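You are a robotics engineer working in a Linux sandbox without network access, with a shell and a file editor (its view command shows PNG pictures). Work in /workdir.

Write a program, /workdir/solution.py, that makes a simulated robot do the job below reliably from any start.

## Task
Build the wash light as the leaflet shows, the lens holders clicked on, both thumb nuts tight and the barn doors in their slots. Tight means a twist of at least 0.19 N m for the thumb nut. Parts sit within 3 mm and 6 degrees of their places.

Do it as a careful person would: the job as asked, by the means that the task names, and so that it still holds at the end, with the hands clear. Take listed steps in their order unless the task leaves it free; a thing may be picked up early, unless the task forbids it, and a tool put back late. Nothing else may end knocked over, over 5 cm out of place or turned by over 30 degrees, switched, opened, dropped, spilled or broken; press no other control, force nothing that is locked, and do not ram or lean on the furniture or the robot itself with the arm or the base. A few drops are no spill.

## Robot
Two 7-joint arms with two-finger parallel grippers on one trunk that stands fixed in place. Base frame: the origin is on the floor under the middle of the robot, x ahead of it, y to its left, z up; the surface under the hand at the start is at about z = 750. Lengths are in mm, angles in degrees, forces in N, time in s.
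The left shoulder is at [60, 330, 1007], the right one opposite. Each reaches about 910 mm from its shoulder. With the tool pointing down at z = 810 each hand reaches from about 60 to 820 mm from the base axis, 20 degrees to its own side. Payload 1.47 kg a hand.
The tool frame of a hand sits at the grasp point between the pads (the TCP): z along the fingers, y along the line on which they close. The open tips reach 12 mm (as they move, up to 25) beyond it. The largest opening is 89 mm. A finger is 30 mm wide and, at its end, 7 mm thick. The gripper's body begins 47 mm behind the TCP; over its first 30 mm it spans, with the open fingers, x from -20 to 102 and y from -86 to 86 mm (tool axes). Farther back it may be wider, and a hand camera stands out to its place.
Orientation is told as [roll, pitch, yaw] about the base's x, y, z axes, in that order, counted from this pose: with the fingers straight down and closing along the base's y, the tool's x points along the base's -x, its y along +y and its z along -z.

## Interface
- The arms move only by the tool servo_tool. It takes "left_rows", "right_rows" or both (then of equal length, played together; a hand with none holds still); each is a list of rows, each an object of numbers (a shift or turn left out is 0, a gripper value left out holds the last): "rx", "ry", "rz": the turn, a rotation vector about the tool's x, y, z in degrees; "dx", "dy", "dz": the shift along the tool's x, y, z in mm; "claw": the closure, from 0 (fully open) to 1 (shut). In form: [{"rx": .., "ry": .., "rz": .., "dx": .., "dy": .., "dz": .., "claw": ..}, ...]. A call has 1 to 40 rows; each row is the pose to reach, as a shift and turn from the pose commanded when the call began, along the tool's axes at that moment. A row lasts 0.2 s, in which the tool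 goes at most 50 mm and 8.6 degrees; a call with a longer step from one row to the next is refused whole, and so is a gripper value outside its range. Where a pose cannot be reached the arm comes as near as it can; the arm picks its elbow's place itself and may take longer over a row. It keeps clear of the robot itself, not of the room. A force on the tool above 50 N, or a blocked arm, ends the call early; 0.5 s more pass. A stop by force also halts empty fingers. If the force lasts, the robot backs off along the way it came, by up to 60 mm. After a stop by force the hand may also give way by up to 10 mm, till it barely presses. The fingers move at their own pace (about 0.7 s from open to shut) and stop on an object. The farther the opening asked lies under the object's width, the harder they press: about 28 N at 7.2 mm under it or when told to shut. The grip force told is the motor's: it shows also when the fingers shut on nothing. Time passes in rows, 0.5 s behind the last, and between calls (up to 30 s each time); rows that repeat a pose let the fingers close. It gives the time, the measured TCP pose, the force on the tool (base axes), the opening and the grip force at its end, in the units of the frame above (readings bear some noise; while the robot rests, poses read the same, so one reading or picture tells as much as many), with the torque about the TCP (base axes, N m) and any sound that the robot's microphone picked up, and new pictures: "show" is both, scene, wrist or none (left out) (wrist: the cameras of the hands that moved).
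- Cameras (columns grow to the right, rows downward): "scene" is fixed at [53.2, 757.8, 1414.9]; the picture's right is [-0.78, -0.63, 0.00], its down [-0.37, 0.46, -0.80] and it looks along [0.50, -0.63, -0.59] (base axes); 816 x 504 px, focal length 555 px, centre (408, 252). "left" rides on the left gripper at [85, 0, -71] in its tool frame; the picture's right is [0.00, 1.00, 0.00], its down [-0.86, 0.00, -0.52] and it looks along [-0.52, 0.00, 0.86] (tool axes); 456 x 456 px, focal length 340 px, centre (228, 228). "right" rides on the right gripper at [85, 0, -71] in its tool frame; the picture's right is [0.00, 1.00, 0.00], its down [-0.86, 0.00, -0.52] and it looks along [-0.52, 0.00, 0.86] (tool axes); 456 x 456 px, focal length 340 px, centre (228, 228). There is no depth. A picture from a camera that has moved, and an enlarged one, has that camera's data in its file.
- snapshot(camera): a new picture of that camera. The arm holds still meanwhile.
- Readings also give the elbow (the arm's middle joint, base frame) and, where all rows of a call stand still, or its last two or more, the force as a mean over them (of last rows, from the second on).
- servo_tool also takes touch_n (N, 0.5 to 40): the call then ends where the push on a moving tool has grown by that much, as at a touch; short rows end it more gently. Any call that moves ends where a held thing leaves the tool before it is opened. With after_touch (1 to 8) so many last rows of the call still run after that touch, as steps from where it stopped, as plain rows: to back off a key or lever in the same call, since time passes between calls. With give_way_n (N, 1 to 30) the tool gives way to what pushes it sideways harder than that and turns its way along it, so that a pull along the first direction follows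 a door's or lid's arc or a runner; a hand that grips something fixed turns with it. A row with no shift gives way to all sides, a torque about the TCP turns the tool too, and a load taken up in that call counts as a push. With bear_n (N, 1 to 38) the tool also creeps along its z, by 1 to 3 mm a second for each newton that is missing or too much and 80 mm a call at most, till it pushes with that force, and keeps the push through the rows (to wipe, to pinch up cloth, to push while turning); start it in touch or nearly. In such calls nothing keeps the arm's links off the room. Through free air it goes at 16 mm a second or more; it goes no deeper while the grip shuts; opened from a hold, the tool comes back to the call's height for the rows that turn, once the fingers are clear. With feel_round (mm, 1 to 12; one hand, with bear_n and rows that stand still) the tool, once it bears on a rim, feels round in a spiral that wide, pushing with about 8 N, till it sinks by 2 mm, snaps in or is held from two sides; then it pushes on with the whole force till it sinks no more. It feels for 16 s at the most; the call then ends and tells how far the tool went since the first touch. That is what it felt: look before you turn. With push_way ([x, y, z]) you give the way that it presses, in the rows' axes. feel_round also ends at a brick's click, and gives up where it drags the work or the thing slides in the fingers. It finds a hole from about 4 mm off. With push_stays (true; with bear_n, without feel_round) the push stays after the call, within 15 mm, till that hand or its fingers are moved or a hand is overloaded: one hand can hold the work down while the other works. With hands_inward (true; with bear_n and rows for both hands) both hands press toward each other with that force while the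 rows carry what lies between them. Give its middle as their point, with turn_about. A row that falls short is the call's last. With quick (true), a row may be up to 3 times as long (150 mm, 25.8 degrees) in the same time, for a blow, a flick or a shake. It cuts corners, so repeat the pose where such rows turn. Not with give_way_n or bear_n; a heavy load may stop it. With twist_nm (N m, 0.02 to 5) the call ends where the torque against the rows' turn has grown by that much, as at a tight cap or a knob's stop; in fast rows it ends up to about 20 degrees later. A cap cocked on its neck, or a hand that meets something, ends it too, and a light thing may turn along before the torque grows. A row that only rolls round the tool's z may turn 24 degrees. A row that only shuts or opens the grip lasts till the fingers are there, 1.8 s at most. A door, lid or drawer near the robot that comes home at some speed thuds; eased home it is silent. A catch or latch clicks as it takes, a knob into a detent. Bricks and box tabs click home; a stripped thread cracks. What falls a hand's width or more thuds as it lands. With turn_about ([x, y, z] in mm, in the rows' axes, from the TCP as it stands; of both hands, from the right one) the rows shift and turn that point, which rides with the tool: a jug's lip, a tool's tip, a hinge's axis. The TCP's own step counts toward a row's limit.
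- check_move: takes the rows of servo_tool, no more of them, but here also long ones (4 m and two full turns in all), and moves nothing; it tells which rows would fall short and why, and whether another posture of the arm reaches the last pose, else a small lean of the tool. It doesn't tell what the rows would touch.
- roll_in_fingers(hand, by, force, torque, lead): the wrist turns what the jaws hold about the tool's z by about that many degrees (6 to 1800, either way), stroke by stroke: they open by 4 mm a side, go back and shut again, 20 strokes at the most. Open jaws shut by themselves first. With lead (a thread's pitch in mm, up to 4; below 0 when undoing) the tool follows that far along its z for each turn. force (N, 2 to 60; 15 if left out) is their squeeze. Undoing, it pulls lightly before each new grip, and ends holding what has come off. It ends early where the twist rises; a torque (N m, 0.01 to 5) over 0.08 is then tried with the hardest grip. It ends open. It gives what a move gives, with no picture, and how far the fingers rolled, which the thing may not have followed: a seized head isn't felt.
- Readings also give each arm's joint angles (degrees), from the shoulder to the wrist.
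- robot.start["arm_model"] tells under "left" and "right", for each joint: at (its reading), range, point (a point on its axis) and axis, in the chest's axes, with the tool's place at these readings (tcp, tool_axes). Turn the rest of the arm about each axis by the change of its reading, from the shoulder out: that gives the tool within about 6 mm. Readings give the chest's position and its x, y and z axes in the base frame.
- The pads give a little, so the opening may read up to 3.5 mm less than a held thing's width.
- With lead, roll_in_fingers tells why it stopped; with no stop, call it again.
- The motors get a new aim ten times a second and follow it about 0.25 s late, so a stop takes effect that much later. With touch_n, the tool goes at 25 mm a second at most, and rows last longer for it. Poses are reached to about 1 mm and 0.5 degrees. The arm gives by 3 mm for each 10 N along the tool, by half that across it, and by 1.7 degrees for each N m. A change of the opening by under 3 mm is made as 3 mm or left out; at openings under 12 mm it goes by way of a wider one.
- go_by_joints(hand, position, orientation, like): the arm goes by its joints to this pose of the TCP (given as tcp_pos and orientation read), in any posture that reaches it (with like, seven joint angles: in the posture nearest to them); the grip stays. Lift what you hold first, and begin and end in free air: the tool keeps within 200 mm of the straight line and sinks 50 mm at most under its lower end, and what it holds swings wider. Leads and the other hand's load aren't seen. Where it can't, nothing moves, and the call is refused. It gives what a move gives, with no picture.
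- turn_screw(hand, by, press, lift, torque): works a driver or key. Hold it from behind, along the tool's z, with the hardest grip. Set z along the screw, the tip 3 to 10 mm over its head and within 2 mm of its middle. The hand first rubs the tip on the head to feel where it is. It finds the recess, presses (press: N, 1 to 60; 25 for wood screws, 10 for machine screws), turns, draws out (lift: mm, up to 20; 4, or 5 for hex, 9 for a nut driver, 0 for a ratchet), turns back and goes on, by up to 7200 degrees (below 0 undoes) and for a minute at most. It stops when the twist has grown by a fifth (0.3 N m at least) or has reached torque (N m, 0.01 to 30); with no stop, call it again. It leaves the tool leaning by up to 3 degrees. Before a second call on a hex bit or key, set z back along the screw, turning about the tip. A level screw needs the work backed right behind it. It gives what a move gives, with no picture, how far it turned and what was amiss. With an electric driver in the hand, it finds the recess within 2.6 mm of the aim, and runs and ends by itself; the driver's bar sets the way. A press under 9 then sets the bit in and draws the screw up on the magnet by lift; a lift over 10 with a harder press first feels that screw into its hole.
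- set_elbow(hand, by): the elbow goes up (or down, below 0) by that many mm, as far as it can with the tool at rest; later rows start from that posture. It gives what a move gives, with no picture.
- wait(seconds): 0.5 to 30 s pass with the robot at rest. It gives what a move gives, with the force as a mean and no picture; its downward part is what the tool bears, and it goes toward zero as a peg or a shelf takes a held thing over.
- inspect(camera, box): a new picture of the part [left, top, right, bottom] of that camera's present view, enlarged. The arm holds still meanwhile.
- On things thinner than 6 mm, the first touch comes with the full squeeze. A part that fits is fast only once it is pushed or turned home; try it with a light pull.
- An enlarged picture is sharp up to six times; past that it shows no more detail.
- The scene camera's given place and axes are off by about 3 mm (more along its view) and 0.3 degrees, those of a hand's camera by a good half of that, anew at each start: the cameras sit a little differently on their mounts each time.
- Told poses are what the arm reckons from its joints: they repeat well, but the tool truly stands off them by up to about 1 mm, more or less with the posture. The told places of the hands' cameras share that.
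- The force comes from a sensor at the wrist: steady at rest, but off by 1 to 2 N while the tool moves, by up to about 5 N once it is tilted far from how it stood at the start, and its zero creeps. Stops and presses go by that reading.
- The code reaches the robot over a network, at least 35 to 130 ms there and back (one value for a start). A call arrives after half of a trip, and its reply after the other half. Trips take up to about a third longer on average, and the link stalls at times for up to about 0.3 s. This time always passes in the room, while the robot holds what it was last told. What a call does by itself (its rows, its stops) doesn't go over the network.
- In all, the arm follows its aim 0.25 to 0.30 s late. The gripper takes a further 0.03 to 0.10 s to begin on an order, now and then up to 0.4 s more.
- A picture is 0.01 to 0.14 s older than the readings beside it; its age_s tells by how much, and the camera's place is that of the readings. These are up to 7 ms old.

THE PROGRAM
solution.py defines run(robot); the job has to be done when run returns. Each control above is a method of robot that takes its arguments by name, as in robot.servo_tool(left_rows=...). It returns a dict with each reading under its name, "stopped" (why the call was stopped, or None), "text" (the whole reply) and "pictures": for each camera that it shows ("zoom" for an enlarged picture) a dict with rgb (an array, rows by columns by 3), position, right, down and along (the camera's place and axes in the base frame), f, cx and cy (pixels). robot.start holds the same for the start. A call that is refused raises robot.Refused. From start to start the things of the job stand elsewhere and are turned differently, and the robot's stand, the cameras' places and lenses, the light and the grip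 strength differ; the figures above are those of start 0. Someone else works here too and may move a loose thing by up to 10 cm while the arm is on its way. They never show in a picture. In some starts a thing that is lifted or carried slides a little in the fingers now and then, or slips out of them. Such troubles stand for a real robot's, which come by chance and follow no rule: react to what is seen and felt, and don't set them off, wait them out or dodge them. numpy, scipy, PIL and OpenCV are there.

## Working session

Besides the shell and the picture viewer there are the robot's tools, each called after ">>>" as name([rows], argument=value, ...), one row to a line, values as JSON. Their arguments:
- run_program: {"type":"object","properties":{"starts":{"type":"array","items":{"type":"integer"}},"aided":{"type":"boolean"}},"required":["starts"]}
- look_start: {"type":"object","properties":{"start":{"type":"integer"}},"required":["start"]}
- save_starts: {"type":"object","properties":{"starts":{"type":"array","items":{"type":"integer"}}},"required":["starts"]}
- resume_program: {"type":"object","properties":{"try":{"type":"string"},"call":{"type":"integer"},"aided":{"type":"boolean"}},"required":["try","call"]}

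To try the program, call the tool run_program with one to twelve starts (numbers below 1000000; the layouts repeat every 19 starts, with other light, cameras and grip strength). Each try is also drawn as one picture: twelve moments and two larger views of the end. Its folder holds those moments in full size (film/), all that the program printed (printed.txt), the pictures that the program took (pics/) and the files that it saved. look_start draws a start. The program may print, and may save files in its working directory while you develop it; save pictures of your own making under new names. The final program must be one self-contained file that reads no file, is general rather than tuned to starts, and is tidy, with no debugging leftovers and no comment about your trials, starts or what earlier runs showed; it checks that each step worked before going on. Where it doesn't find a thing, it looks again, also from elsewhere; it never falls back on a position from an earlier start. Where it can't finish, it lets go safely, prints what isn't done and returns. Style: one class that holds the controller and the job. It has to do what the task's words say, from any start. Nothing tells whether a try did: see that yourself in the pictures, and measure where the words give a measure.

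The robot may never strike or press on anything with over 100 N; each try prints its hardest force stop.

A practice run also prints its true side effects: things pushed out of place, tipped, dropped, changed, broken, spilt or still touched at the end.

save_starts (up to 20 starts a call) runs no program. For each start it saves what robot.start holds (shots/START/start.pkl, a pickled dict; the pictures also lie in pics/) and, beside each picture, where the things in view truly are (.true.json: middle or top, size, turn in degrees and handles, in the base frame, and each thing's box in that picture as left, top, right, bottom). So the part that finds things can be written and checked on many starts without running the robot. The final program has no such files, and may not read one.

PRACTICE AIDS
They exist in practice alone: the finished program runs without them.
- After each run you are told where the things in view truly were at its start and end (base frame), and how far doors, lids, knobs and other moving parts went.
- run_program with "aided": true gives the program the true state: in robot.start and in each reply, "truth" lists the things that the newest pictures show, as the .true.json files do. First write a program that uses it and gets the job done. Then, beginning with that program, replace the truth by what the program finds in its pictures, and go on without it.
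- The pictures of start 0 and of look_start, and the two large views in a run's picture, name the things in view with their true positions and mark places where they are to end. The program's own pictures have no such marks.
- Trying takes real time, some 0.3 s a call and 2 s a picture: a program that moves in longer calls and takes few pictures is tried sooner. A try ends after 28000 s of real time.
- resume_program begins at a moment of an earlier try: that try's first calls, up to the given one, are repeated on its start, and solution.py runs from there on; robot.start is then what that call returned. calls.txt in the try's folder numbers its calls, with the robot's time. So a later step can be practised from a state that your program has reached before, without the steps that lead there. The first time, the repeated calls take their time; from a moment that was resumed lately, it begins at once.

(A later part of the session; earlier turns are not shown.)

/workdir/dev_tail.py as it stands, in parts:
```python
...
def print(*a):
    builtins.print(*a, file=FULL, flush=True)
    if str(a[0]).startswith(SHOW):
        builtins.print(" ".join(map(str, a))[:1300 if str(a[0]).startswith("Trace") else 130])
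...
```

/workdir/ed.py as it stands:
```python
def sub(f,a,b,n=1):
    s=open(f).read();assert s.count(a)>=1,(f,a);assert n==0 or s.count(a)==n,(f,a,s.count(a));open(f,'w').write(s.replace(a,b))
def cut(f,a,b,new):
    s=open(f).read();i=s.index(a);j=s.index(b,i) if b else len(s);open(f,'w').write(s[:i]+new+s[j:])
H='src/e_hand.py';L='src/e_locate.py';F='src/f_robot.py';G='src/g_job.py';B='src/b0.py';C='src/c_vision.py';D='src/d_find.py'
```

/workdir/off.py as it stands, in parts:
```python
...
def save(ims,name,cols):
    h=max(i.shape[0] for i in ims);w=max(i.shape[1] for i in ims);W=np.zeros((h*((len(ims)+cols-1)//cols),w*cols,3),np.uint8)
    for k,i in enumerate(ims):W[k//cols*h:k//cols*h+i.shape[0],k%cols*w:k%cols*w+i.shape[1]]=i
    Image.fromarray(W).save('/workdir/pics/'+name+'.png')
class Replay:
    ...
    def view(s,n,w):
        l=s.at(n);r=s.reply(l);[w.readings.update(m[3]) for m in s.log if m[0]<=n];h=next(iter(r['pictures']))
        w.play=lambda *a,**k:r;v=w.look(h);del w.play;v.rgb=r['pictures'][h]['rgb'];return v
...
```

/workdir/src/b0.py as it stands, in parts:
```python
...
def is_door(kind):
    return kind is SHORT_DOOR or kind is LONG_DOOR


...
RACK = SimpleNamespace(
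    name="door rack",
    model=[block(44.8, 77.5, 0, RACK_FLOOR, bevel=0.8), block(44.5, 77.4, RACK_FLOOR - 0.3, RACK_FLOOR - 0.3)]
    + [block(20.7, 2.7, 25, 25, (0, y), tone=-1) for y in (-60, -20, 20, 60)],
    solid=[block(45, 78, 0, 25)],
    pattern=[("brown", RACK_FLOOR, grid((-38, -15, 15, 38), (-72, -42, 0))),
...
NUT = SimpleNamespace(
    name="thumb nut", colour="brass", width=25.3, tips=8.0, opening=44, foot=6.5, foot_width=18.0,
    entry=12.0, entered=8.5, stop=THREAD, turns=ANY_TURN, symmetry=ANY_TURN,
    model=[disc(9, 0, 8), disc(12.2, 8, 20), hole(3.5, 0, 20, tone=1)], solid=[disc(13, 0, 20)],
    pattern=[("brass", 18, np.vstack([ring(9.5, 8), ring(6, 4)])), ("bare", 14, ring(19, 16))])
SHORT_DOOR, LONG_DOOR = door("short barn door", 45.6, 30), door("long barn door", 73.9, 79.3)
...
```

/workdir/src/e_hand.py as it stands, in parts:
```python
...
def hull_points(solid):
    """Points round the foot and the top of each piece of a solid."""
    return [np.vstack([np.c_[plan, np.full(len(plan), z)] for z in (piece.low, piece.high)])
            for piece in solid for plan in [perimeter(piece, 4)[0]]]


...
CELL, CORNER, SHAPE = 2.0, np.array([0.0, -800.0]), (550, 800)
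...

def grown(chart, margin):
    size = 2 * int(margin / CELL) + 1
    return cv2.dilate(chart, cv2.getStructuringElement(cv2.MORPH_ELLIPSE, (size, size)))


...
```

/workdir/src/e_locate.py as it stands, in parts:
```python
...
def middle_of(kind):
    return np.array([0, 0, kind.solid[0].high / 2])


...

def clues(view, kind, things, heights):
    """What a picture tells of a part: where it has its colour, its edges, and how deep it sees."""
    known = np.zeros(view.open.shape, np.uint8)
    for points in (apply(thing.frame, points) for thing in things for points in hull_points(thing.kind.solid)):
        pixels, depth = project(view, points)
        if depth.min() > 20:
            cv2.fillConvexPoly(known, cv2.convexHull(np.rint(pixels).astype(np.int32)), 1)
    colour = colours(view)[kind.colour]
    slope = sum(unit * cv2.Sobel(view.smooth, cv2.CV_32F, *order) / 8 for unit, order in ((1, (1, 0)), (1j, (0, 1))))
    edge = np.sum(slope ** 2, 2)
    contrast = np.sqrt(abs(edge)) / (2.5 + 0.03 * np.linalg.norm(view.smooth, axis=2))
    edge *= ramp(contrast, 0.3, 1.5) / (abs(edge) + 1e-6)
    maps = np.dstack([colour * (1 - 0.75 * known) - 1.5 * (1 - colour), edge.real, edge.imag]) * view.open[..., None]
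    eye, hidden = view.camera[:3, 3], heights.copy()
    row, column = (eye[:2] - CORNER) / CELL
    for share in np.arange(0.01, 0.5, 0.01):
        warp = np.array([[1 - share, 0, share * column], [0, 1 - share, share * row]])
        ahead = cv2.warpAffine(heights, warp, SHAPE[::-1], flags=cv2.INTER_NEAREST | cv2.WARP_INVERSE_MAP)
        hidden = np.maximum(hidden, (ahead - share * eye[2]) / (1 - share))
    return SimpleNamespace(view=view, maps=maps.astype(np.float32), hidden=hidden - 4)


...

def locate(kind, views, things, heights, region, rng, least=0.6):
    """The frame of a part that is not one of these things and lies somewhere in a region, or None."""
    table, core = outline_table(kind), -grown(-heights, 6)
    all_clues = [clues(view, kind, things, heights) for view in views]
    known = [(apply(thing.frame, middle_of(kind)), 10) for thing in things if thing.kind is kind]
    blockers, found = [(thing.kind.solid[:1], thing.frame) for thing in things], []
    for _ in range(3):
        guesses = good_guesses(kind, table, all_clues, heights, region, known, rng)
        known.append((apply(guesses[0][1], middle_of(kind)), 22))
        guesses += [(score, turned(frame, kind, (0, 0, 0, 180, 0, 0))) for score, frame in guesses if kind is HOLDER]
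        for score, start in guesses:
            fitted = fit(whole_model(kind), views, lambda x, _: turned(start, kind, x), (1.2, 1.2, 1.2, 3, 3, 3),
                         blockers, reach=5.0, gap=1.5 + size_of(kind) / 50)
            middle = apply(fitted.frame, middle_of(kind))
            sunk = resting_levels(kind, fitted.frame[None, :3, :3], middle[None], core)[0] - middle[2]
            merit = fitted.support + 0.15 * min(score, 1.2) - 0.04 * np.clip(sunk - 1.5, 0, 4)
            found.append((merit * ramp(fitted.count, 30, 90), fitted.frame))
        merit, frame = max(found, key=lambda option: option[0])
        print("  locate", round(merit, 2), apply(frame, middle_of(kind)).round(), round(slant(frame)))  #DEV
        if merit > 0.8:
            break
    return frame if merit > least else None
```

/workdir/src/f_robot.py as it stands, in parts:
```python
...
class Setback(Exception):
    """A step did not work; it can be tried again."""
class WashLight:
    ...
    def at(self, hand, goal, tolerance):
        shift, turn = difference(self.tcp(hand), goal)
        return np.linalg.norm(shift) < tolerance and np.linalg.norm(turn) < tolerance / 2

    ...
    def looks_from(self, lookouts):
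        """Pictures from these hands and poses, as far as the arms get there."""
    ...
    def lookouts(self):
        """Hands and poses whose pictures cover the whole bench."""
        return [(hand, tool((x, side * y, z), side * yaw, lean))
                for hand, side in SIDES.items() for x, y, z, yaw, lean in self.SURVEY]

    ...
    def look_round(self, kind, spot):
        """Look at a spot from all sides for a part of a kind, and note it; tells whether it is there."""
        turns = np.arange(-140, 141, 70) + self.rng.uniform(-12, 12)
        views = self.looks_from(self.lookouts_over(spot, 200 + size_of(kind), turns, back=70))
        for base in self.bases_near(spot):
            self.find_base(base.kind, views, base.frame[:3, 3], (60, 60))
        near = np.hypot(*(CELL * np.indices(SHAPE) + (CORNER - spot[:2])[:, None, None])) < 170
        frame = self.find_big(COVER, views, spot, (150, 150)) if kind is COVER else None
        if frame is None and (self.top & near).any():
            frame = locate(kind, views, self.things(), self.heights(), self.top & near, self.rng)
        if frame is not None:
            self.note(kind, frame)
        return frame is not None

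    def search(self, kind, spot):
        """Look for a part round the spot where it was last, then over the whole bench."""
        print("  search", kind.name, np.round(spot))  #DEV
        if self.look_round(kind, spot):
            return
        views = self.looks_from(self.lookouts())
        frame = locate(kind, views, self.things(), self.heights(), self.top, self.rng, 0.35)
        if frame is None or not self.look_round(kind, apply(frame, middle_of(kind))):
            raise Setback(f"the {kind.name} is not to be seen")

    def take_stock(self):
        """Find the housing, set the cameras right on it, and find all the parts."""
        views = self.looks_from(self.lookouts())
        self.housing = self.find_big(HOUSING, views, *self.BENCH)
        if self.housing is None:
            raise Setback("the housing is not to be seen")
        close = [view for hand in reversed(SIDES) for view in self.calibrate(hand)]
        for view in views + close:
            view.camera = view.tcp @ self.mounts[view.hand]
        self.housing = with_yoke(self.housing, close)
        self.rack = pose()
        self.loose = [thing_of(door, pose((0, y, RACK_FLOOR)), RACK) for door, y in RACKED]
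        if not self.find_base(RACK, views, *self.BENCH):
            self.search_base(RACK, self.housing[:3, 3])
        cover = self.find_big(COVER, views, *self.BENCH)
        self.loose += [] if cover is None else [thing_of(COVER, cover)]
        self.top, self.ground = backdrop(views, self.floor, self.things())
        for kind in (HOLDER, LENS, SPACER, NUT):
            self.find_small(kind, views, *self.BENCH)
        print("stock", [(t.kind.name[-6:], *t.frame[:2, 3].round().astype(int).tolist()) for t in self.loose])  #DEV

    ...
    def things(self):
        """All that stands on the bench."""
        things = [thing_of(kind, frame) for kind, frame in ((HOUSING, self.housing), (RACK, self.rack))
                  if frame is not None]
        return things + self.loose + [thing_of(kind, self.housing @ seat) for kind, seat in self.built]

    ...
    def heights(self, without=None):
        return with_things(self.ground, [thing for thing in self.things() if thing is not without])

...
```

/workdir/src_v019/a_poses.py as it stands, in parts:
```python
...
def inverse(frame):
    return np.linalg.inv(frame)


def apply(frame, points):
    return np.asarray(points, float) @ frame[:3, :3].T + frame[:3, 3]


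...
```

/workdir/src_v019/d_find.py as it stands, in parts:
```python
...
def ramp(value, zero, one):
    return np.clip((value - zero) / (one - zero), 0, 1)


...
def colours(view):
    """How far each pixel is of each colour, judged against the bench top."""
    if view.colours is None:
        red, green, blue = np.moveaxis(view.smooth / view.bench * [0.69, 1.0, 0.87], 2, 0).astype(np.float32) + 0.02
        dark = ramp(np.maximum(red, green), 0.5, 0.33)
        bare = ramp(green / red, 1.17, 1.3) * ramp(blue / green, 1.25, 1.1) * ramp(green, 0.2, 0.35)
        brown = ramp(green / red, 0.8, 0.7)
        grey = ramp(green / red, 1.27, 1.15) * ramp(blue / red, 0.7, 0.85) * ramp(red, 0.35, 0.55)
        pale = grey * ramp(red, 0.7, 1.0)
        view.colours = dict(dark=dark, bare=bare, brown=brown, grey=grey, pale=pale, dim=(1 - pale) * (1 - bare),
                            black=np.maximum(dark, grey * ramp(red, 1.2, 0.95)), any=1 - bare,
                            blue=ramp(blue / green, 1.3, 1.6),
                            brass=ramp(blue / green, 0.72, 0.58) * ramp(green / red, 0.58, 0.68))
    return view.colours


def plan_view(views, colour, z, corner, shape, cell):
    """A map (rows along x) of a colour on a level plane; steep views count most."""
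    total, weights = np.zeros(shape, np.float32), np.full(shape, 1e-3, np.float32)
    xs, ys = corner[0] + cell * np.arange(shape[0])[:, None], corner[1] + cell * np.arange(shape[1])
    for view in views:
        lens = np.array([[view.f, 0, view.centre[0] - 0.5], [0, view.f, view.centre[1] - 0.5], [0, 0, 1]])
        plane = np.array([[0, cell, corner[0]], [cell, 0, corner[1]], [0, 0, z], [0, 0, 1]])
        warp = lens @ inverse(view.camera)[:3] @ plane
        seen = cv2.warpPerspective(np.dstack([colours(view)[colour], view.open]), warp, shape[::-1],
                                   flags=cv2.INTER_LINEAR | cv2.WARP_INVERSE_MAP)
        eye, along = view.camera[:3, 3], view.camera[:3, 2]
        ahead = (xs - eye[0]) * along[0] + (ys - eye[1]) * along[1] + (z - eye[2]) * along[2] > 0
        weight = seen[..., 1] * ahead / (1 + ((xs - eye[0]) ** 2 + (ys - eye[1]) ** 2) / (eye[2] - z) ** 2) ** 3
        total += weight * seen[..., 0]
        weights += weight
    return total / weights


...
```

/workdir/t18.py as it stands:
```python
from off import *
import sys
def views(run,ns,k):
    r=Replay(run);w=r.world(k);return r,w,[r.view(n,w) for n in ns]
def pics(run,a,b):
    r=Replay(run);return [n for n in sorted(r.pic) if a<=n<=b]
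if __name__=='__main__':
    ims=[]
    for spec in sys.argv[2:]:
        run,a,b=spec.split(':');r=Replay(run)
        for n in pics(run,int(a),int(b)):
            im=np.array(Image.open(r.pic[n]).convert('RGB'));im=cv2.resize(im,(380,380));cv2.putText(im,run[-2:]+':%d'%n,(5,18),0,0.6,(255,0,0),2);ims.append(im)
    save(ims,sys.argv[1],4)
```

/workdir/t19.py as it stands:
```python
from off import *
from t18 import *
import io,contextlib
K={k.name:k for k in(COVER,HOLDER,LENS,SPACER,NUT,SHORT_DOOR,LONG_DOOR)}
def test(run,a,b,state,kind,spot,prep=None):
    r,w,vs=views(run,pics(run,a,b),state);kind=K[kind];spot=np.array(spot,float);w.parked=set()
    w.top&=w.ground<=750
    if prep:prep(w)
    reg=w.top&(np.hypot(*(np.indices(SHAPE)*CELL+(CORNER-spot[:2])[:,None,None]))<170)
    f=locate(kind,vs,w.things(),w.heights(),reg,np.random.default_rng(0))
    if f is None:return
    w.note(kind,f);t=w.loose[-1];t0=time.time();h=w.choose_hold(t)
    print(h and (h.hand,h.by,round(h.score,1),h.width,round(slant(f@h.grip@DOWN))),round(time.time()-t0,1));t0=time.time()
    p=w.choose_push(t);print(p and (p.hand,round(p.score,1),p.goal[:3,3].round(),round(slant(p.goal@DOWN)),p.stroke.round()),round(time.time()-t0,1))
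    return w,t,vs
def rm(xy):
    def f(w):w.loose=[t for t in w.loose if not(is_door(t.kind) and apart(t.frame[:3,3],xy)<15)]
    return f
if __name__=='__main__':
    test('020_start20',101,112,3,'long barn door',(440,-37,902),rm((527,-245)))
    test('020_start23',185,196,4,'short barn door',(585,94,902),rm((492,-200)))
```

>>> run_program(starts=[20,23,26,29], aided=true)

```text
start 20: the program ran to its end; ended at 727 s after 294 calls; force stops 0; side effects: none; picture: runs/021_start20/film.png
truly, at the start (base frame, mm): wash light housing middle [421.0, 57.0, 800.0], turned -87.0 degrees; frosted lens middle [244.0, -38.0, 758.0], turned 17.0 degrees; frosted lens middle [267.0, -203.0, 758.0], turned -45.0 degrees; frosted lens middle [466.0, -87.0, 758.0], turned 100.0 degrees; frosted lens middle [351.0, -91.0, 758.0], turned 133.0 degrees; front cover middle [561.0, 381.0, 774.0], turned 1.0 degrees; cover spacer middle [323.0, 196.0, 765.0], turned -83.0 degrees; cover spacer middle [489.0, 226.0, 765.0], turned -146.0 degrees; long barn door middle [567.0, -247.0, 800.0], turned -93.0 degrees; long barn door middle [527.0, -245.0, 800.0], turned -93.0 degrees; short barn door middle [486.0, -243.0, 800.0], turned -93.0 degrees; short barn door middle [446.0, -240.0, 800.0], turned -93.0 degrees; lens holder middle [253.0, 87.0, 760.0], turned 163.0 degrees; lens holder middle [396.0, 314.0, 760.0], turned -171.0 degrees; lens holder middle [260.0, 303.0, 760.0], turned -57.0 degrees; lens holder middle [568.0, 106.0, 760.0], turned -85.0 degrees
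truly, at the end (base frame, mm): wash light housing middle [421.0, 57.0, 800.0], turned -87.0 degrees; frosted lens middle [244.0, -38.0, 758.0], turned 17.0 degrees; frosted lens middle [267.0, -203.0, 758.0], turned -45.0 degrees; frosted lens middle [351.0, -91.0, 758.0], turned 133.0 degrees; front cover middle [410.0, 57.0, 823.0], turned -88.0 degrees; cover spacer middle [489.0, 226.0, 765.0], turned -146.0 degrees; long barn door middle [468.0, 59.0, 869.0], turned -88.0 degrees; long barn door middle [352.0, 55.0, 869.0], turned -88.0 degrees; short barn door middle [414.0, -29.0, 869.0], turned 2.0 degrees; short barn door middle [407.0, 145.0, 869.0], turned 2.0 degrees; lens holder middle [568.0, 106.0, 760.0], turned -85.0 degrees; thumb nut middle [539.0, -121.0, 760.0], turned 89.0 degrees; thumb nut middle [241.0, -95.0, 760.0], turned 112.0 degrees
DROP 71 long barn door share 0.52 in housing frame [184.  74. 101.]
   [72] servo_tool stopped=None heard=thud
Trying again: it slipped out of the fingers.
  search long barn door [ 481. -101.  886.]
  noted long barn door [ 538. -120.  770.] tilt 88
take up long barn door right foot 13.9 40 56 slant 13
  shown [ 0.1  -0.82  0.39 -0.08  0.43] 0.7 279
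DROP 129 short barn door share 0.32 in housing frame [226. 122. 100.]
   [130] servo_tool stopped=None heard=thud
Trying again: it slipped out of the fingers.
  search short barn door [ 560. -145.  886.]
  noted short barn door [ 564. -157.  784.] tilt 20
take up short barn door right side 5.5 2 18 slant 20
  search short barn door [ 321. -341.  786.]
  noted short barn door [ 321. -340.  785.] tilt 0
take up: push short barn door left 17.7 [ 23. -55.   0.] 1.5 20
  search short barn door [ 339. -385.  785.]
  noted short barn door [ 368. -364.  751.] tilt 91
take up short barn door right foot 16.4 40 56 slant 2
  TRUE held short barn door [0.6 0.7 1.9] tilt 45 45
  shown [ 0.57 -1.25  2.48 -1.22 -0.31] 0.74 206
DROP 239 short barn door share 0.40 in housing frame [264.   5.  39.]
Trying again: it slipped out of the fingers.
  search short barn door [ 410. -190.  825.]
  noted short barn door [ 385. -179.  751.] tilt 92
take up short barn door left foot 16.0 40 56 slant 2
  shown [ 1.21  1.8  -1.03 -0.46  0.39] 0.72 200
The wash light is built.

start 23: the program ran to its end; ended at 765 s after 290 calls; force stops 2, the hardest at 50 N; side effects: none; picture: runs/021_start23/film.png
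truly, at the start (base frame, mm): wash light housing middle [493.0, 179.0, 800.0], turned 26.0 degrees; frosted lens middle [420.0, -91.0, 758.0], turned -97.0 degrees; frosted lens middle [355.0, -178.0, 758.0], turned -174.0 degrees; frosted lens middle [297.0, -273.0, 758.0], turned -154.0 degrees; frosted lens middle [418.0, -26.0, 758.0], turned 92.0 degrees; front cover middle [604.0, 430.0, 774.0], turned 35.0 degrees; cover spacer middle [367.0, -76.0, 765.0], turned -94.0 degrees; cover spacer middle [350.0, 425.0, 765.0], turned -69.0 degrees; long barn door middle [613.0, -192.0, 800.0], turned -86.0 degrees; long barn door middle [573.0, -195.0, 800.0], turned -86.0 degrees; short barn door middle [532.0, -197.0, 800.0], turned -86.0 degrees; short barn door middle [492.0, -200.0, 800.0], turned -86.0 degrees; lens holder middle [276.0, 48.0, 760.0], turned 9.0 degrees; lens holder middle [394.0, 512.0, 760.0], turned 163.0 degrees; lens holder middle [296.0, 227.0, 760.0], turned 15.0 degrees; lens holder middle [311.0, 294.0, 760.0], turned -130.0 degrees
truly, at the end (base frame, mm): front cover middle [499.0, 169.0, 823.0], turned -154.0 degrees; long barn door middle [613.0, -192.0, 800.0], turned -86.0 degrees; long barn door middle [525.0, 118.0, 869.0], turned 26.0 degrees; short barn door middle [532.0, -197.0, 800.0], turned -86.0 degrees; short barn door middle [548.0, -88.0, 752.0], turned -81.0 degrees; lens holder middle [394.0, 512.0, 760.0], turned 163.0 degrees; thumb nut middle [480.0, -42.0, 760.0], turned -150.0 degrees
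DROP 76 long barn door share 0.84 in housing frame [  6. -48. 115.]
Trying again: it slipped out of the fingers.
  search long barn door [513. 154. 901.]
  noted long barn door [508. 158. 847.] tilt 71
take up long barn door left side 4.9 58 74 slant 19
  search long barn door [600.  -1. 753.]
  noted long barn door [598.   5. 752.] tilt 92
take up: push long barn door left 14.6 [-55.  23.   0.] 5.0 0
  search long barn door [554.  23. 752.]
  noted long barn door [598.   5. 752.] tilt 92
take up long barn door left foot 17.5 40 56 slant 2
  shown [ 0.87  1.73  0.08 -0.77 -0.28] 0.71 287
DROP 174 short barn door share 0.38 in housing frame [ -83. -264.  101.]
   [175] servo_tool stopped=None heard=thud
Trying again: it slipped out of the fingers.
  search short barn door [550. -79. 886.]
  noted short barn door [584. -79. 753.] tilt 92
take up short barn door right side 9.1 72 88 slant 2
   [194] servo_tool stopped=stopped in row 1 (right hand): the held thing left the tool; the commanded pose is now the measured on
Trying again: the fingers did not get it.
  search short barn door [585. -78. 753.]
  noted short barn door [572. -81. 753.] tilt 92
take up short barn door left side 8.5 72 88 slant 2
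   [215] servo_tool stopped=stopped in row 1 (left hand): the force on the tool passed its limit at 50 N (the readings are from af
Trying again: the fingers did not get it.
  search short barn door [572. -81. 753.]
  noted short barn door [561. -84. 753.] tilt 92
take up short barn door right side 4.2 72 88 slant 2
   [235] servo_tool stopped=stopped in row 1 (right hand): the force on the tool passed its limit at 50 N (the readings are from a
Trying again: the fingers did not get it.
  search short barn door [561. -83. 753.]
  noted short barn door [581. -80. 753.] tilt 92
take up short barn door left side 3.6 72 88 slant 2
Trying again: the fingers did not get it.
  search short barn door [581. -80. 753.]
  noted short barn door [566. -85. 753.] tilt 92
take up short barn door right side -1.3 72 88 slant 2
Trying again: the fingers did not get it.
  search short barn door [566. -84. 753.]
  noted short barn door [549. -87. 753.] tilt 92
Not done: long barn door not built in, short barn door not built in, short barn door not built in

start 26: the program ran to its end; ended at 2451 s after 784 calls; force stops 0; side effects: none; picture: runs/021_start26/film.png
truly, at the start (base frame, mm): wash light housing middle [575.0, 154.0, 800.0], turned -178.0 degrees; frosted lens middle [350.0, 170.0, 758.0], turned -95.0 degrees; frosted lens middle [347.0, -200.0, 758.0], turned -120.0 degrees; frosted lens middle [425.0, -66.0, 758.0], turned -36.0 degrees; frosted lens middle [466.0, -250.0, 758.0], turned -55.0 degrees; front cover middle [515.0, 490.0, 774.0], turned -114.0 degrees; cover spacer middle [352.0, 440.0, 765.0], turned -107.0 degrees; cover spacer middle [378.0, 61.0, 765.0], turned -140.0 degrees; long barn door middle [653.0, -134.0, 800.0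], turned -73.0 degrees; long barn door middle [614.0, -146.0, 800.0], turned -73.0 degrees; short barn door middle [575.0, -158.0, 800.0], turned -73.0 degrees; short barn door middle [537.0, -169.0, 800.0], turned -73.0 degrees; lens holder middle [340.0, 382.0, 760.0], turned 33.0 degrees; lens holder middle [589.0, 323.0, 760.0], turned -90.0 degrees; lens holder middle [394.0, 255.0, 760.0], turned 159.0 degrees; lens holder middle [424.0, 182.0, 760.0], turned -60.0 degrees
truly, at the end (base frame, mm): wash light housing middle [575.0, 154.0, 800.0], turned -178.0 degrees; front cover middle [575.0, 165.0, 823.0], turned -178.0 degrees; cover spacer middle [352.0, 440.0, 765.0], turned -107.0 degrees; long barn door middle [574.0, 223.0, 869.0], turned 2.0 degrees; long barn door middle [577.0, 109.0, 869.0], turned -178.0 degrees; short barn door middle [661.0, 167.0, 869.0], turned 92.0 degrees; lens holder middle [340.0, 382.0, 760.0], turned 33.0 degrees; lens holder middle [589.0, 323.0, 760.0], turned -90.0 degrees; lens holder middle [394.0, 255.0, 760.0], turned 159.0 degrees; lens holder middle [424.0, 182.0, 760.0], turned -60.0 degrees
DROP 69 long barn door share 0.32 in housing frame [-44. 231. 100.]
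Trying again: it slipped out of the fingers.
  search long barn door [627. -37. 886.]
  noted long barn door [622. -39. 785.] tilt 18
take up: push long barn door right 5.8 [-55.  23.   0.] 1.5 0
  search long barn door [578. -21. 785.]
  noted long barn door [620. -37. 785.] tilt 13
take up long barn door right top 17.3 2 18 slant 13
  shown [-0.25  1.38 -0.34  0.17 -0.11] 0.67 271
DROP 152 short barn door share 0.28 in housing frame [ 19. 292. 101.]
   [153] servo_tool stopped=None heard=thud
Trying again: it slipped out of the fingers.
  search short barn door [ 579. -106.  885.]
  noted short barn door [549. -25. 789.] tilt 107
take up short barn door left side 10.9 2 18 slant 3
  search short barn door [620.   0. 805.]
  noted short barn door [658. -23. 753.] tilt 92
take up short barn door right foot 17.5 40 56 slant 2
  shown [-0.42 -0.08  0.25 -0.03  0.06] 0.75 209
DROP 239 short barn door share 0.76 in housing frame [  1. 107. 169.]
Trying again: it slipped out of the fingers.
  search short barn door [564.  80. 955.]
Trying again: the short barn door is not to be seen.
  search short barn door [564.  80. 955.]
Trying again: the short barn door is not to be seen.
  search short barn door [564.  80. 955.]
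Trying again: the short barn door is not to be seen.
  search short barn door [564.  80. 955.]
Trying again: the short barn door is not to be seen.
  search short barn door [564.  80. 955.]
Trying again: the short barn door is not to be seen.
  search short barn door [564.  80. 955.]
Trying again: the short barn door is not to be seen.
  search short barn door [564.  80. 955.]
Trying again: the short barn door is not to be seen.
  search short barn door [564.  80. 955.]
Trying again: the short barn door is not to be seen.
  search short barn door [564.  80. 955.]
Trying again: the short barn door is not to be seen.
  search short barn door [564.  80. 955.]
Trying again: the short barn door is not to be seen.
  search short barn door [564.  80. 955.]
Trying again: the short barn door is not to be seen.
Not done: short barn door not built in

start 29: the program ran to its end; ended at 949 s after 365 calls; force stops 0; side effects: none; picture: runs/021_start29/film.png
truly, at the start (base frame, mm): wash light housing middle [462.0, 6.0, 800.0], turned -89.0 degrees; frosted lens middle [317.0, -275.0, 758.0], turned -108.0 degrees; frosted lens middle [578.0, -162.0, 758.0], turned 7.0 degrees; frosted lens middle [444.0, -189.0, 758.0], turned -57.0 degrees; frosted lens middle [377.0, -182.0, 758.0], turned 173.0 degrees; front cover middle [580.0, 277.0, 774.0], turned 74.0 degrees; cover spacer middle [580.0, -21.0, 765.0], turned -66.0 degrees; cover spacer middle [407.0, 302.0, 765.0], turned -149.0 degrees; long barn door middle [644.0, -287.0, 800.0], turned -98.0 degrees; long barn door middle [604.0, -282.0, 800.0], turned -98.0 degrees; short barn door middle [563.0, -276.0, 800.0], turned -98.0 degrees; short barn door middle [524.0, -270.0,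 800.0], turned -98.0 degrees; lens holder middle [451.0, 152.0, 760.0], turned 119.0 degrees; lens holder middle [280.0, -39.0, 760.0], turned -22.0 degrees; lens holder middle [608.0, 48.0, 760.0], turned -47.0 degrees; lens holder middle [359.0, 205.0, 760.0], turned -168.0 degrees
truly, at the end (base frame, mm): wash light housing middle [462.0, 6.0, 800.0], turned -89.0 degrees; frosted lens middle [317.0, -275.0, 758.0], turned -108.0 degrees; frosted lens middle [578.0, -163.0, 758.0], turned 7.0 degrees; frosted lens middle [444.0, -189.0, 758.0], turned -57.0 degrees; frosted lens middle [377.0, -182.0, 758.0], turned 173.0 degrees; front cover middle [452.0, 6.0, 823.0], turned -89.0 degrees; cover spacer middle [597.0, -8.0, 758.0], turned -51.0 degrees; long barn door middle [510.0, 6.0, 869.0], turned -90.0 degrees; long barn door middle [394.0, 5.0, 869.0], turned 91.0 degrees; short barn door middle [509.0, -225.0, 767.0], turned -126.0 degrees; short barn door middle [451.0, 92.0, 869.0], turned 1.0 degrees; lens holder middle [280.0, -39.0, 760.0], turned -22.0 degrees; lens holder middle [608.0, 48.0, 760.0], turned -47.0 degrees; thumb nut middle [290.0, 73.0, 760.0], turned 71.0 degrees; thumb nut middle [383.0, -266.0, 760.0], turned 85.0 degrees
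DROP 74 long barn door share 0.53 in housing frame [130. 119. 101.]
Trying again: it slipped out of the fingers.
  search long barn door [560. -99. 844.]
  noted long barn door [568. -96. 771.] tilt 55
take up long barn door right side 0.6 58 74 slant 40
  search long barn door [560. 240. 779.]
  noted long barn door [560. 247. 753.] tilt 92
take up: push long barn door left 19.7 [23. 55.  0.] 1.5 0
  search long barn door [579. 292. 753.]
  noted long barn door [561. 247. 752.] tilt 92
take up long barn door left foot 17.5 40 56 slant 2
  shown [-0.59  0.43 -0.37  0.77 -0.21] 0.73 294
  TRUE held long barn door [-0.2 -0.3  6.3] tilt 0 0
Trying again: it does not go in.
  TRUE held long barn door [-0.3  0.1  7.1] tilt 45 45
  shown [-0.44  0.09  6.05 -0.03  0.3 ] 0.72 285
DROP 210 short barn door share 0.25 in housing frame [229.  76.  61.]
Trying again: it slipped out of the fingers.
  search short barn door [ 531. -200.  846.]
  noted short barn door [ 516. -143.  752.] tilt 92
take up short barn door left foot 14.6 40 56 slant 2
  shown [ 0.52  0.12 -0.45 -0.1   0.14] 0.76 210
DROP 272 short barn door share 0.46 in housing frame [237.  61.  59.]
Trying again: it slipped out of the fingers.
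  search short barn door [ 502. -215.  846.]
  noted short barn door [ 509. -226.  766.] tilt 63
take up: push short barn door right 11.7 [ 0. 60.  0.] 5.0 0
  search short barn door [ 509. -178.  766.]
  noted short barn door [ 510. -226.  766.] tilt 63
take up: push short barn door right 11.5 [-78. -78.   0.] 5.0 0
  search short barn door [ 447. -289.  766.]
  noted short barn door [ 510. -226.  766.] tilt 63
take up: push short barn door right 11.5 [-78. -78.   0.] 5.0 0
  search short barn door [ 447. -288.  766.]
  noted short barn door [ 509. -226.  766.] tilt 63
take up: push short barn door right 11.5 [-78. -78.   0.] 5.0 0
  search short barn door [ 447. -288.  766.]
  noted short barn door [ 509. -225.  766.] tilt 64
take up: push short barn door right 11.4 [-78. -78.   0.] 5.0 0
  search short barn door [ 446. -287.  766.]
  noted short barn door [ 509. -225.  766.] tilt 64
Not done: short barn door not built in
```

```bash
cd /workdir; grep -A5 "take up: push" runs/021_start23/full.txt runs/021_start29/full.txt runs/021_start26/full.txt -h | cut -c1-200 | grep -v "search\|locate\|noted" | head -32; sed -n '/^DROP 239/,$p' runs/021_start26/full.txt | head -12; python3 t18.py h6 021_start26:241:251 021_start23:177:182 021_start29:274:279
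```

```text
take up: push long barn door left 14.6 [-55.  23.   0.] 5.0 0
  [117] bear 5.0 {} [572.0, 15.2, 779.5] F [-1.1, 0.3, 5.3] w 0.0 j [ 40  39 -11  95   9  47 -34] 
  [118] pushed [518.7, 37.4, 774.7] F [3.9, -1.4, 4.2] w 0.0 j [ 42  30 -11 111   9  39 -33] 
--
take up: push long barn door left 19.7 [23. 55.  0.] 1.5 0
  [115] bear 1.5 {} [521.3, 154.7, 777.8] F [-0.3, 0.0, 0.2] w 0.0 j [ 37  23 -16 123  10  36  73] 
  [116] pushed [544.8, 210.4, 776.4] F [-0.9, -1.3, 2.5] w 0.0 j [ 31  24 -17 122  12  36  66] 
--
take up: push short barn door right 11.7 [ 0. 60.  0.] 5.0 0
  [287] bear 5.0 {} [509.2, -207.1, 805.5] F [0.9, 0.2, 0.3] w 0.0 j [ 19  14  -3 129   1  37 104] 
  [288] pushed [508.2, -147.4, 779.1] F [1.1, 0.1, 0.0] w 0.0 j [ 24  20  -1 125   1  35 111] 
take up: push short barn door right 11.5 [-78. -78.   0.] 5.0 0
  [303] bear 5.0 {} [498.2, -238.3, 804.9] F [1.1, 0.2, 0.0] w 0.0 j [  8  11   4 133  -2  36 103] 
  [304] pushed [421.4, -314.8, 774.4] F [2.3, 3.6, 4.4] w 0.0 j [  2   3   0 151   0  25  92] 
take up: push short barn door right 11.5 [-78. -78.   0.] 5.0 0
  [319] bear 5.0 {} [498.0, -237.7, 805.5] F [1.0, 0.6, 0.0] w 0.0 j [ 12  11   0 133   0  36  43] 
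  [320] pushed [422.0, -314.6, 774.3] F [2.4, 3.9, 6.1] w 0.0 j [  6   3  -3 151   0  25  32] 
take up: push short barn door right 11.5 [-78. -78.   0.] 5.0 0
  [334] bear 5.0 {} [497.3, -237.5, 804.3] F [1.0, 0.5, 0.1] w 0.0 j [ 10  11   2 133  -1  36 -18] 
  [335] pushed [422.1, -314.5, 774.2] F [2.7, 4.0, 4.7] w 0.0 j [  4   3  -2 152   0  25 -28] 
take up: push short barn door right 11.4 [-78. -78.   0.] 5.0 0
  [350] bear 5.0 {} [496.9, -236.7, 805.2] F [1.2, 0.4, 0.0] w 0.0 j [ 14  11  -2 133   0  36 -78] 
  [351] pushed [422.6, -312.9, 774.0] F [3.4, 5.4, 6.6] w 0.0 j [  8   3  -5 152   1  25 -88] 
--
take up: push long barn door right 5.8 [-55.  23.   0.] 1.5 0
  [87] bear 1.5 {} [715.9, -77.6, 779.8] F [0.2, -0.9, -0.4] w 0.0 j [ 14  62  15  54 -14  65  -3] 
  [88] pushed [661.8, -55.3, 774.3] F [2.1, -1.4, 2.6] w 0.0 j [ 14  52  15  74 -15  56   2] 
DROP 239 short barn door share 0.76 in housing frame [  1. 107. 169.]
Trying again: it slipped out of the fingers.
  search short barn door [564.  80. 955.]
  locate 0.45 [568. 108. 869.] 8
  locate 0.46 [546.  97. 798.] 6
  locate 0.46 [546.  97. 798.] 6
  locate 0.49 [ 782. -266.  794.] 4
  locate 0.51 [ 776. -351.  795.] 3
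  locate 0.54 [ 778. -325.  793.] 4
  locate 0.53 [ 776. -323.  801.] 6
  locate 0.54 [ 781. -257.  800.] 6
  locate 0.54 [ 781. -257.  800.] 6
```

View /workdir/pics/h6.png

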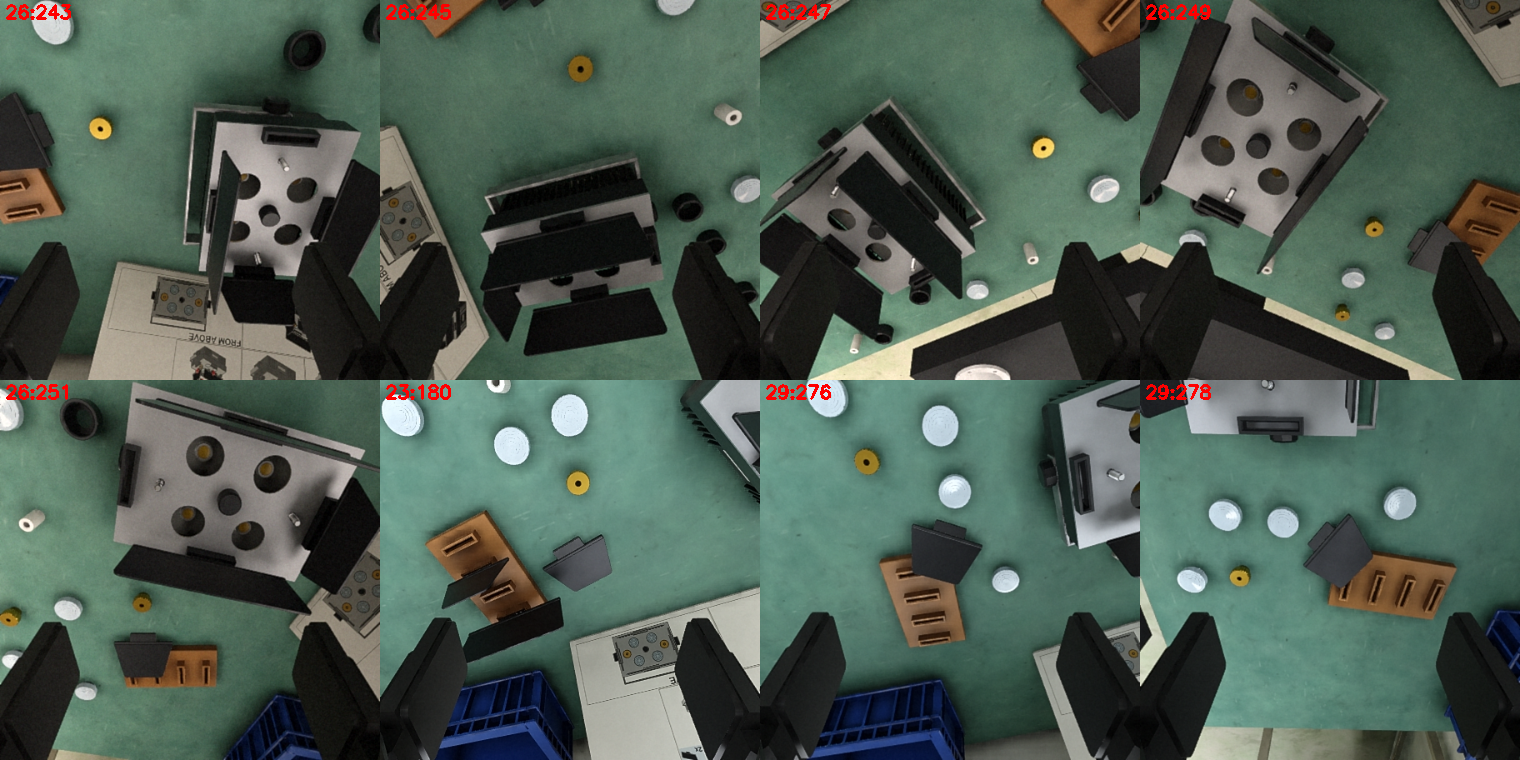

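```bash
cd /workdir && python3 - <<'EOF'
from ed import *
sub(D,'''        pale = grey * ramp(red, 0.7, 1.0)
''','''        pale, bluish = grey * ramp(red, 0.7, 1.0), ramp(blue / green, 1.3, 1.6)
''')
sub(D,'''black=np.maximum(dark, grey * ramp(red, 1.2, 0.95)), any=1 - bare,
                            blue=ramp(blue / green, 1.3, 1.6),
''','''black=np.maximum(dark, grey * ramp(red, 1.2, 0.95)) * (1 - bluish),
                            any=1 - bare, blue=bluish,
''')
EOF
cat > t20.py <<'EOF'
from t19 import *
run='021_start26';P=pics(run,241,400);print(P[:40])
def prep(w):
    w.loose=[t for t in w.loose if not is_door(t.kind)]
for k in (0,1):
    ns=P[20*k+5:20*k+15]
    r,w,vs=views(run,ns,4);prep(w)
    t0=time.time();f=locate(SHORT_DOOR,vs,w.things(),w.heights(),w.top,np.random.default_rng(k),0.35);print(time.time()-t0)
    print([t for n in ns for t in r.at(n)[3]['truth'] if 'short' in t['name'] and t['centre'][2]<850][:1])
ims=[]
for v in vs:
    c=clues(v,SHORT_DOOR,w.things(),w.heights());m=np.clip(c.maps[...,0],0,1)
    im=v.rgb.copy();im[...,0]=np.maximum(im[...,0],m*255);ims.append(cv2.resize(im,(304,304)))
save(ims,'h6',5)
EOF
OMP_NUM_THREADS=1 python3 t20.py
```

```text
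[243, 245, 247, 249, 251, 255, 257, 261, 263, 265, 268, 270, 273, 275, 277, 279, 281, 283, 285, 287, 292, 294, 296, 298, 300, 304, 306, 310, 312, 314, 317, 319, 322, 324, 326, 328, 330, 332, 334, 336]
  locate 0.38 [951. -75. 814.] 64
  locate 0.38 [951. -75. 814.] 64
  locate 0.38 [951. -75. 814.] 64
17.5281822681427
[{'name': 'short barn door', 'centre': [545.0, -123.0, 768.0], 'yaw': 16.0, 'tilt': 62}]
  locate 0.38 [761.  94. 800.] 9
  locate 0.38 [761.  94. 800.] 9
  locate 0.38 [761.  94. 800.] 9
18.248934030532837
[{'name': 'short barn door', 'centre': [545.0, -123.0, 768.0], 'yaw': 16.0, 'tilt': 62}]
```

View /workdir/pics/h6.png

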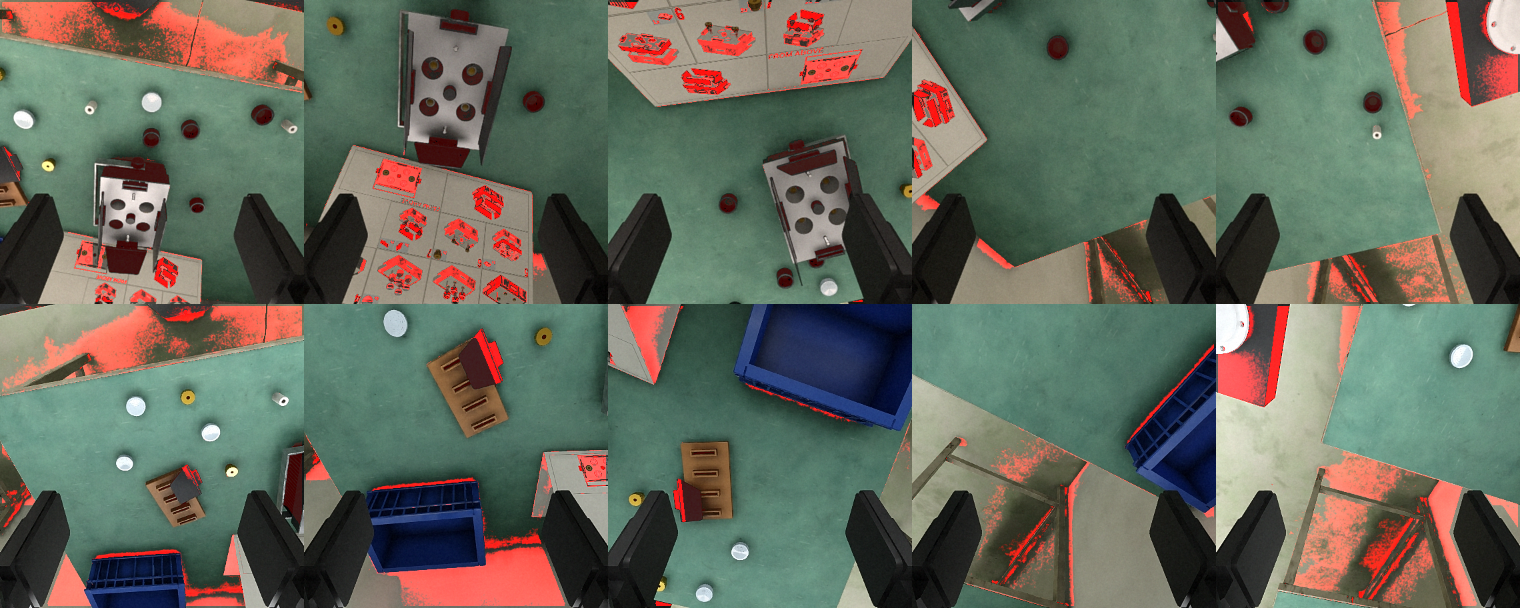

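```bash
cd /workdir && python3 - <<'EOF'
from ed import *
sub(D,'''def plan_view(views, colour, z, corner, shape, cell):''','''def plane_warp(view, z, corner, cell):
    """The perspective map from the cells of a level plane to the pixels of a view."""
    lens = np.array([[view.f, 0, view.centre[0] - 0.5], [0, view.f, view.centre[1] - 0.5], [0, 0, 1]])
    return lens @ inverse(view.camera)[:3] @ np.array([[0, cell, corner[0]], [cell, 0, corner[1]], [0, 0, z], [0, 0, 1]])


def plan_view(views, colour, z, corner, shape, cell):''')
cut(D,'''        lens = np.array([[view.f, 0, view.centre[0] - 0.5], [0, view.f, view.centre[1] - 0.5], [0, 0, 1]])
        plane =''','        eye, along','''        seen = cv2.warpPerspective(np.dstack([colours(view)[colour], view.open]), plane_warp(view, z, corner, cell),
                                   shape[::-1], flags=cv2.INTER_LINEAR | cv2.WARP_INVERSE_MAP)
''')
sub(L,'''def clues(view, kind, things, heights):''','''def clues(view, kind, things, heights, top):''')
sub(L,'''    known = np.zeros(view.open.shape, np.uint8)
    for points in (apply(thing.frame, points) for thing in things for points in hull_points(thing.kind.solid)):
''','''    warp = plane_warp(view, heights.min(), CORNER, CELL)
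    known = 1 - cv2.warpPerspective(top.astype(np.uint8), warp, view.open.shape[::-1], flags=cv2.INTER_NEAREST)
    alike = [thing for thing in things if thing.kind is kind or (thing.kind is not RACK and kind is not NUT)]
    for points in (apply(thing.frame, points) for thing in alike for points in hull_points(thing.kind.solid)):
''')
sub(L,'''def locate(kind, views, things, heights, region, rng, least=0.6):
    """The frame of a part that is not one of these things and lies somewhere in a region, or None."""''','''def locate(kind, views, things, heights, top, region, rng, least=0.6):
    """The frame of a part that is not one of these things and lies in a region of the bench's top, or None."""''')
sub(L,'clues(view, kind, things, heights) for view','clues(view, kind, things, heights, top) for view')
sub(F,'self.heights(), self.top & near, self.rng)','self.heights(), self.top, self.top & near, self.rng)')
cut(F,'''        if self.look_round(kind, spot):
            return
''','    def take_stock(','''        if self.look_round(kind, spot):
            return
        views, region = self.looks_from(self.lookouts()), self.top.copy()
        for _ in range(2):
            frame = locate(kind, views, self.things(), self.heights(), self.top, region, self.rng, 0.3)
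            if frame is not None:
                spot = apply(frame, middle_of(kind))
                if self.look_round(kind, spot):
                    return
                region &= ~around(spot, 100)
        raise Setback(f"the {kind.name} is not to be seen")

''')
sub(F,'''        near = np.hypot(*(CELL * np.indices(SHAPE) + (CORNER - spot[:2])[:, None, None])) < 170
''','''        near = self.top & around(spot, 190)
''')
sub(F,'(self.top & near).any()','near.any()')
sub(F,'self.top, self.top & near,','self.top, near,')
sub(H,'''def grown(chart, margin):''','''def around(spot, radius):
    return np.hypot(*(CELL * np.indices(SHAPE) + (CORNER - spot[:2])[:, None, None])) < radius


def grown(chart, margin):''')
EOF
sed -i 's/w.heights(),w.top,np/w.heights(),w.top,w.top,np/; s/w.things(),w.heights());m/w.things(),w.heights(),w.top);m/' t20.py; sed -i 's/w.heights(),reg,np/w.heights(),w.top,reg,np/' t19.py; OMP_NUM_THREADS=1 python3 t20.py
cat >> t19.py <<'EOF'
EOF
OMP_NUM_THREADS=1 python3 - <<'EOF'
from t19 import *
def nodoor(w):w.loose=[t for t in w.loose if not is_door(t.kind)]
w,t,vs=test('021_start29',274,285,4,'short barn door',(502,-215,846),nodoor);print(t.frame)
w,t,vs=test('021_start26',241,252,4,'short barn door',(545,-60,846),nodoor);print(t.frame)
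EOF
```

```text
[243, 245, 247, 249, 251, 255, 257, 261, 263, 265, 268, 270, 273, 275, 277, 279, 281, 283, 285, 287, 292, 294, 296, 298, 300, 304, 306, 310, 312, 314, 317, 319, 322, 324, 326, 328, 330, 332, 334, 336]
  locate 0.83 [ 546. -124.  768.] 61
7.901225566864014
[{'name': 'short barn door', 'centre': [545.0, -123.0, 768.0], 'yaw': 16.0, 'tilt': 62}]
  locate 0.85 [ 545. -124.  768.] 62
7.584812641143799
[{'name': 'short barn door', 'centre': [545.0, -123.0, 768.0], 'yaw': 16.0, 'tilt': 62}]
  locate 0.94 [ 509. -226.  766.] 63
  noted short barn door [ 509. -226.  766.] tilt 63
None 0.1
('right', np.float64(11.7), array([ 509., -208.,  811.]), 0, array([ 0., 60.,  0.])) 1.1
[[   0.61   -0.36    0.71  483.95]
 [   0.79    0.27   -0.54 -206.79]
 [   0.      0.89    0.45  750.18]
 [   0.      0.      0.      1.  ]]
  locate 0.86 [ 546. -124.  768.] 63
  noted short barn door [ 546. -124.  768.] tilt 63
('right', 'foot', np.float64(16.0), 40.0, 12) 0.0
('left', np.float64(13.5), array([ 531., -130.,  813.]), 0, array([-102.,  -42.,    0.])) 1.3
[[  0.96  -0.14   0.25 536.81]
 [  0.29   0.44  -0.85 -92.81]
 [  0.01   0.89   0.46 751.55]
 [  0.     0.     0.     1.  ]]
```

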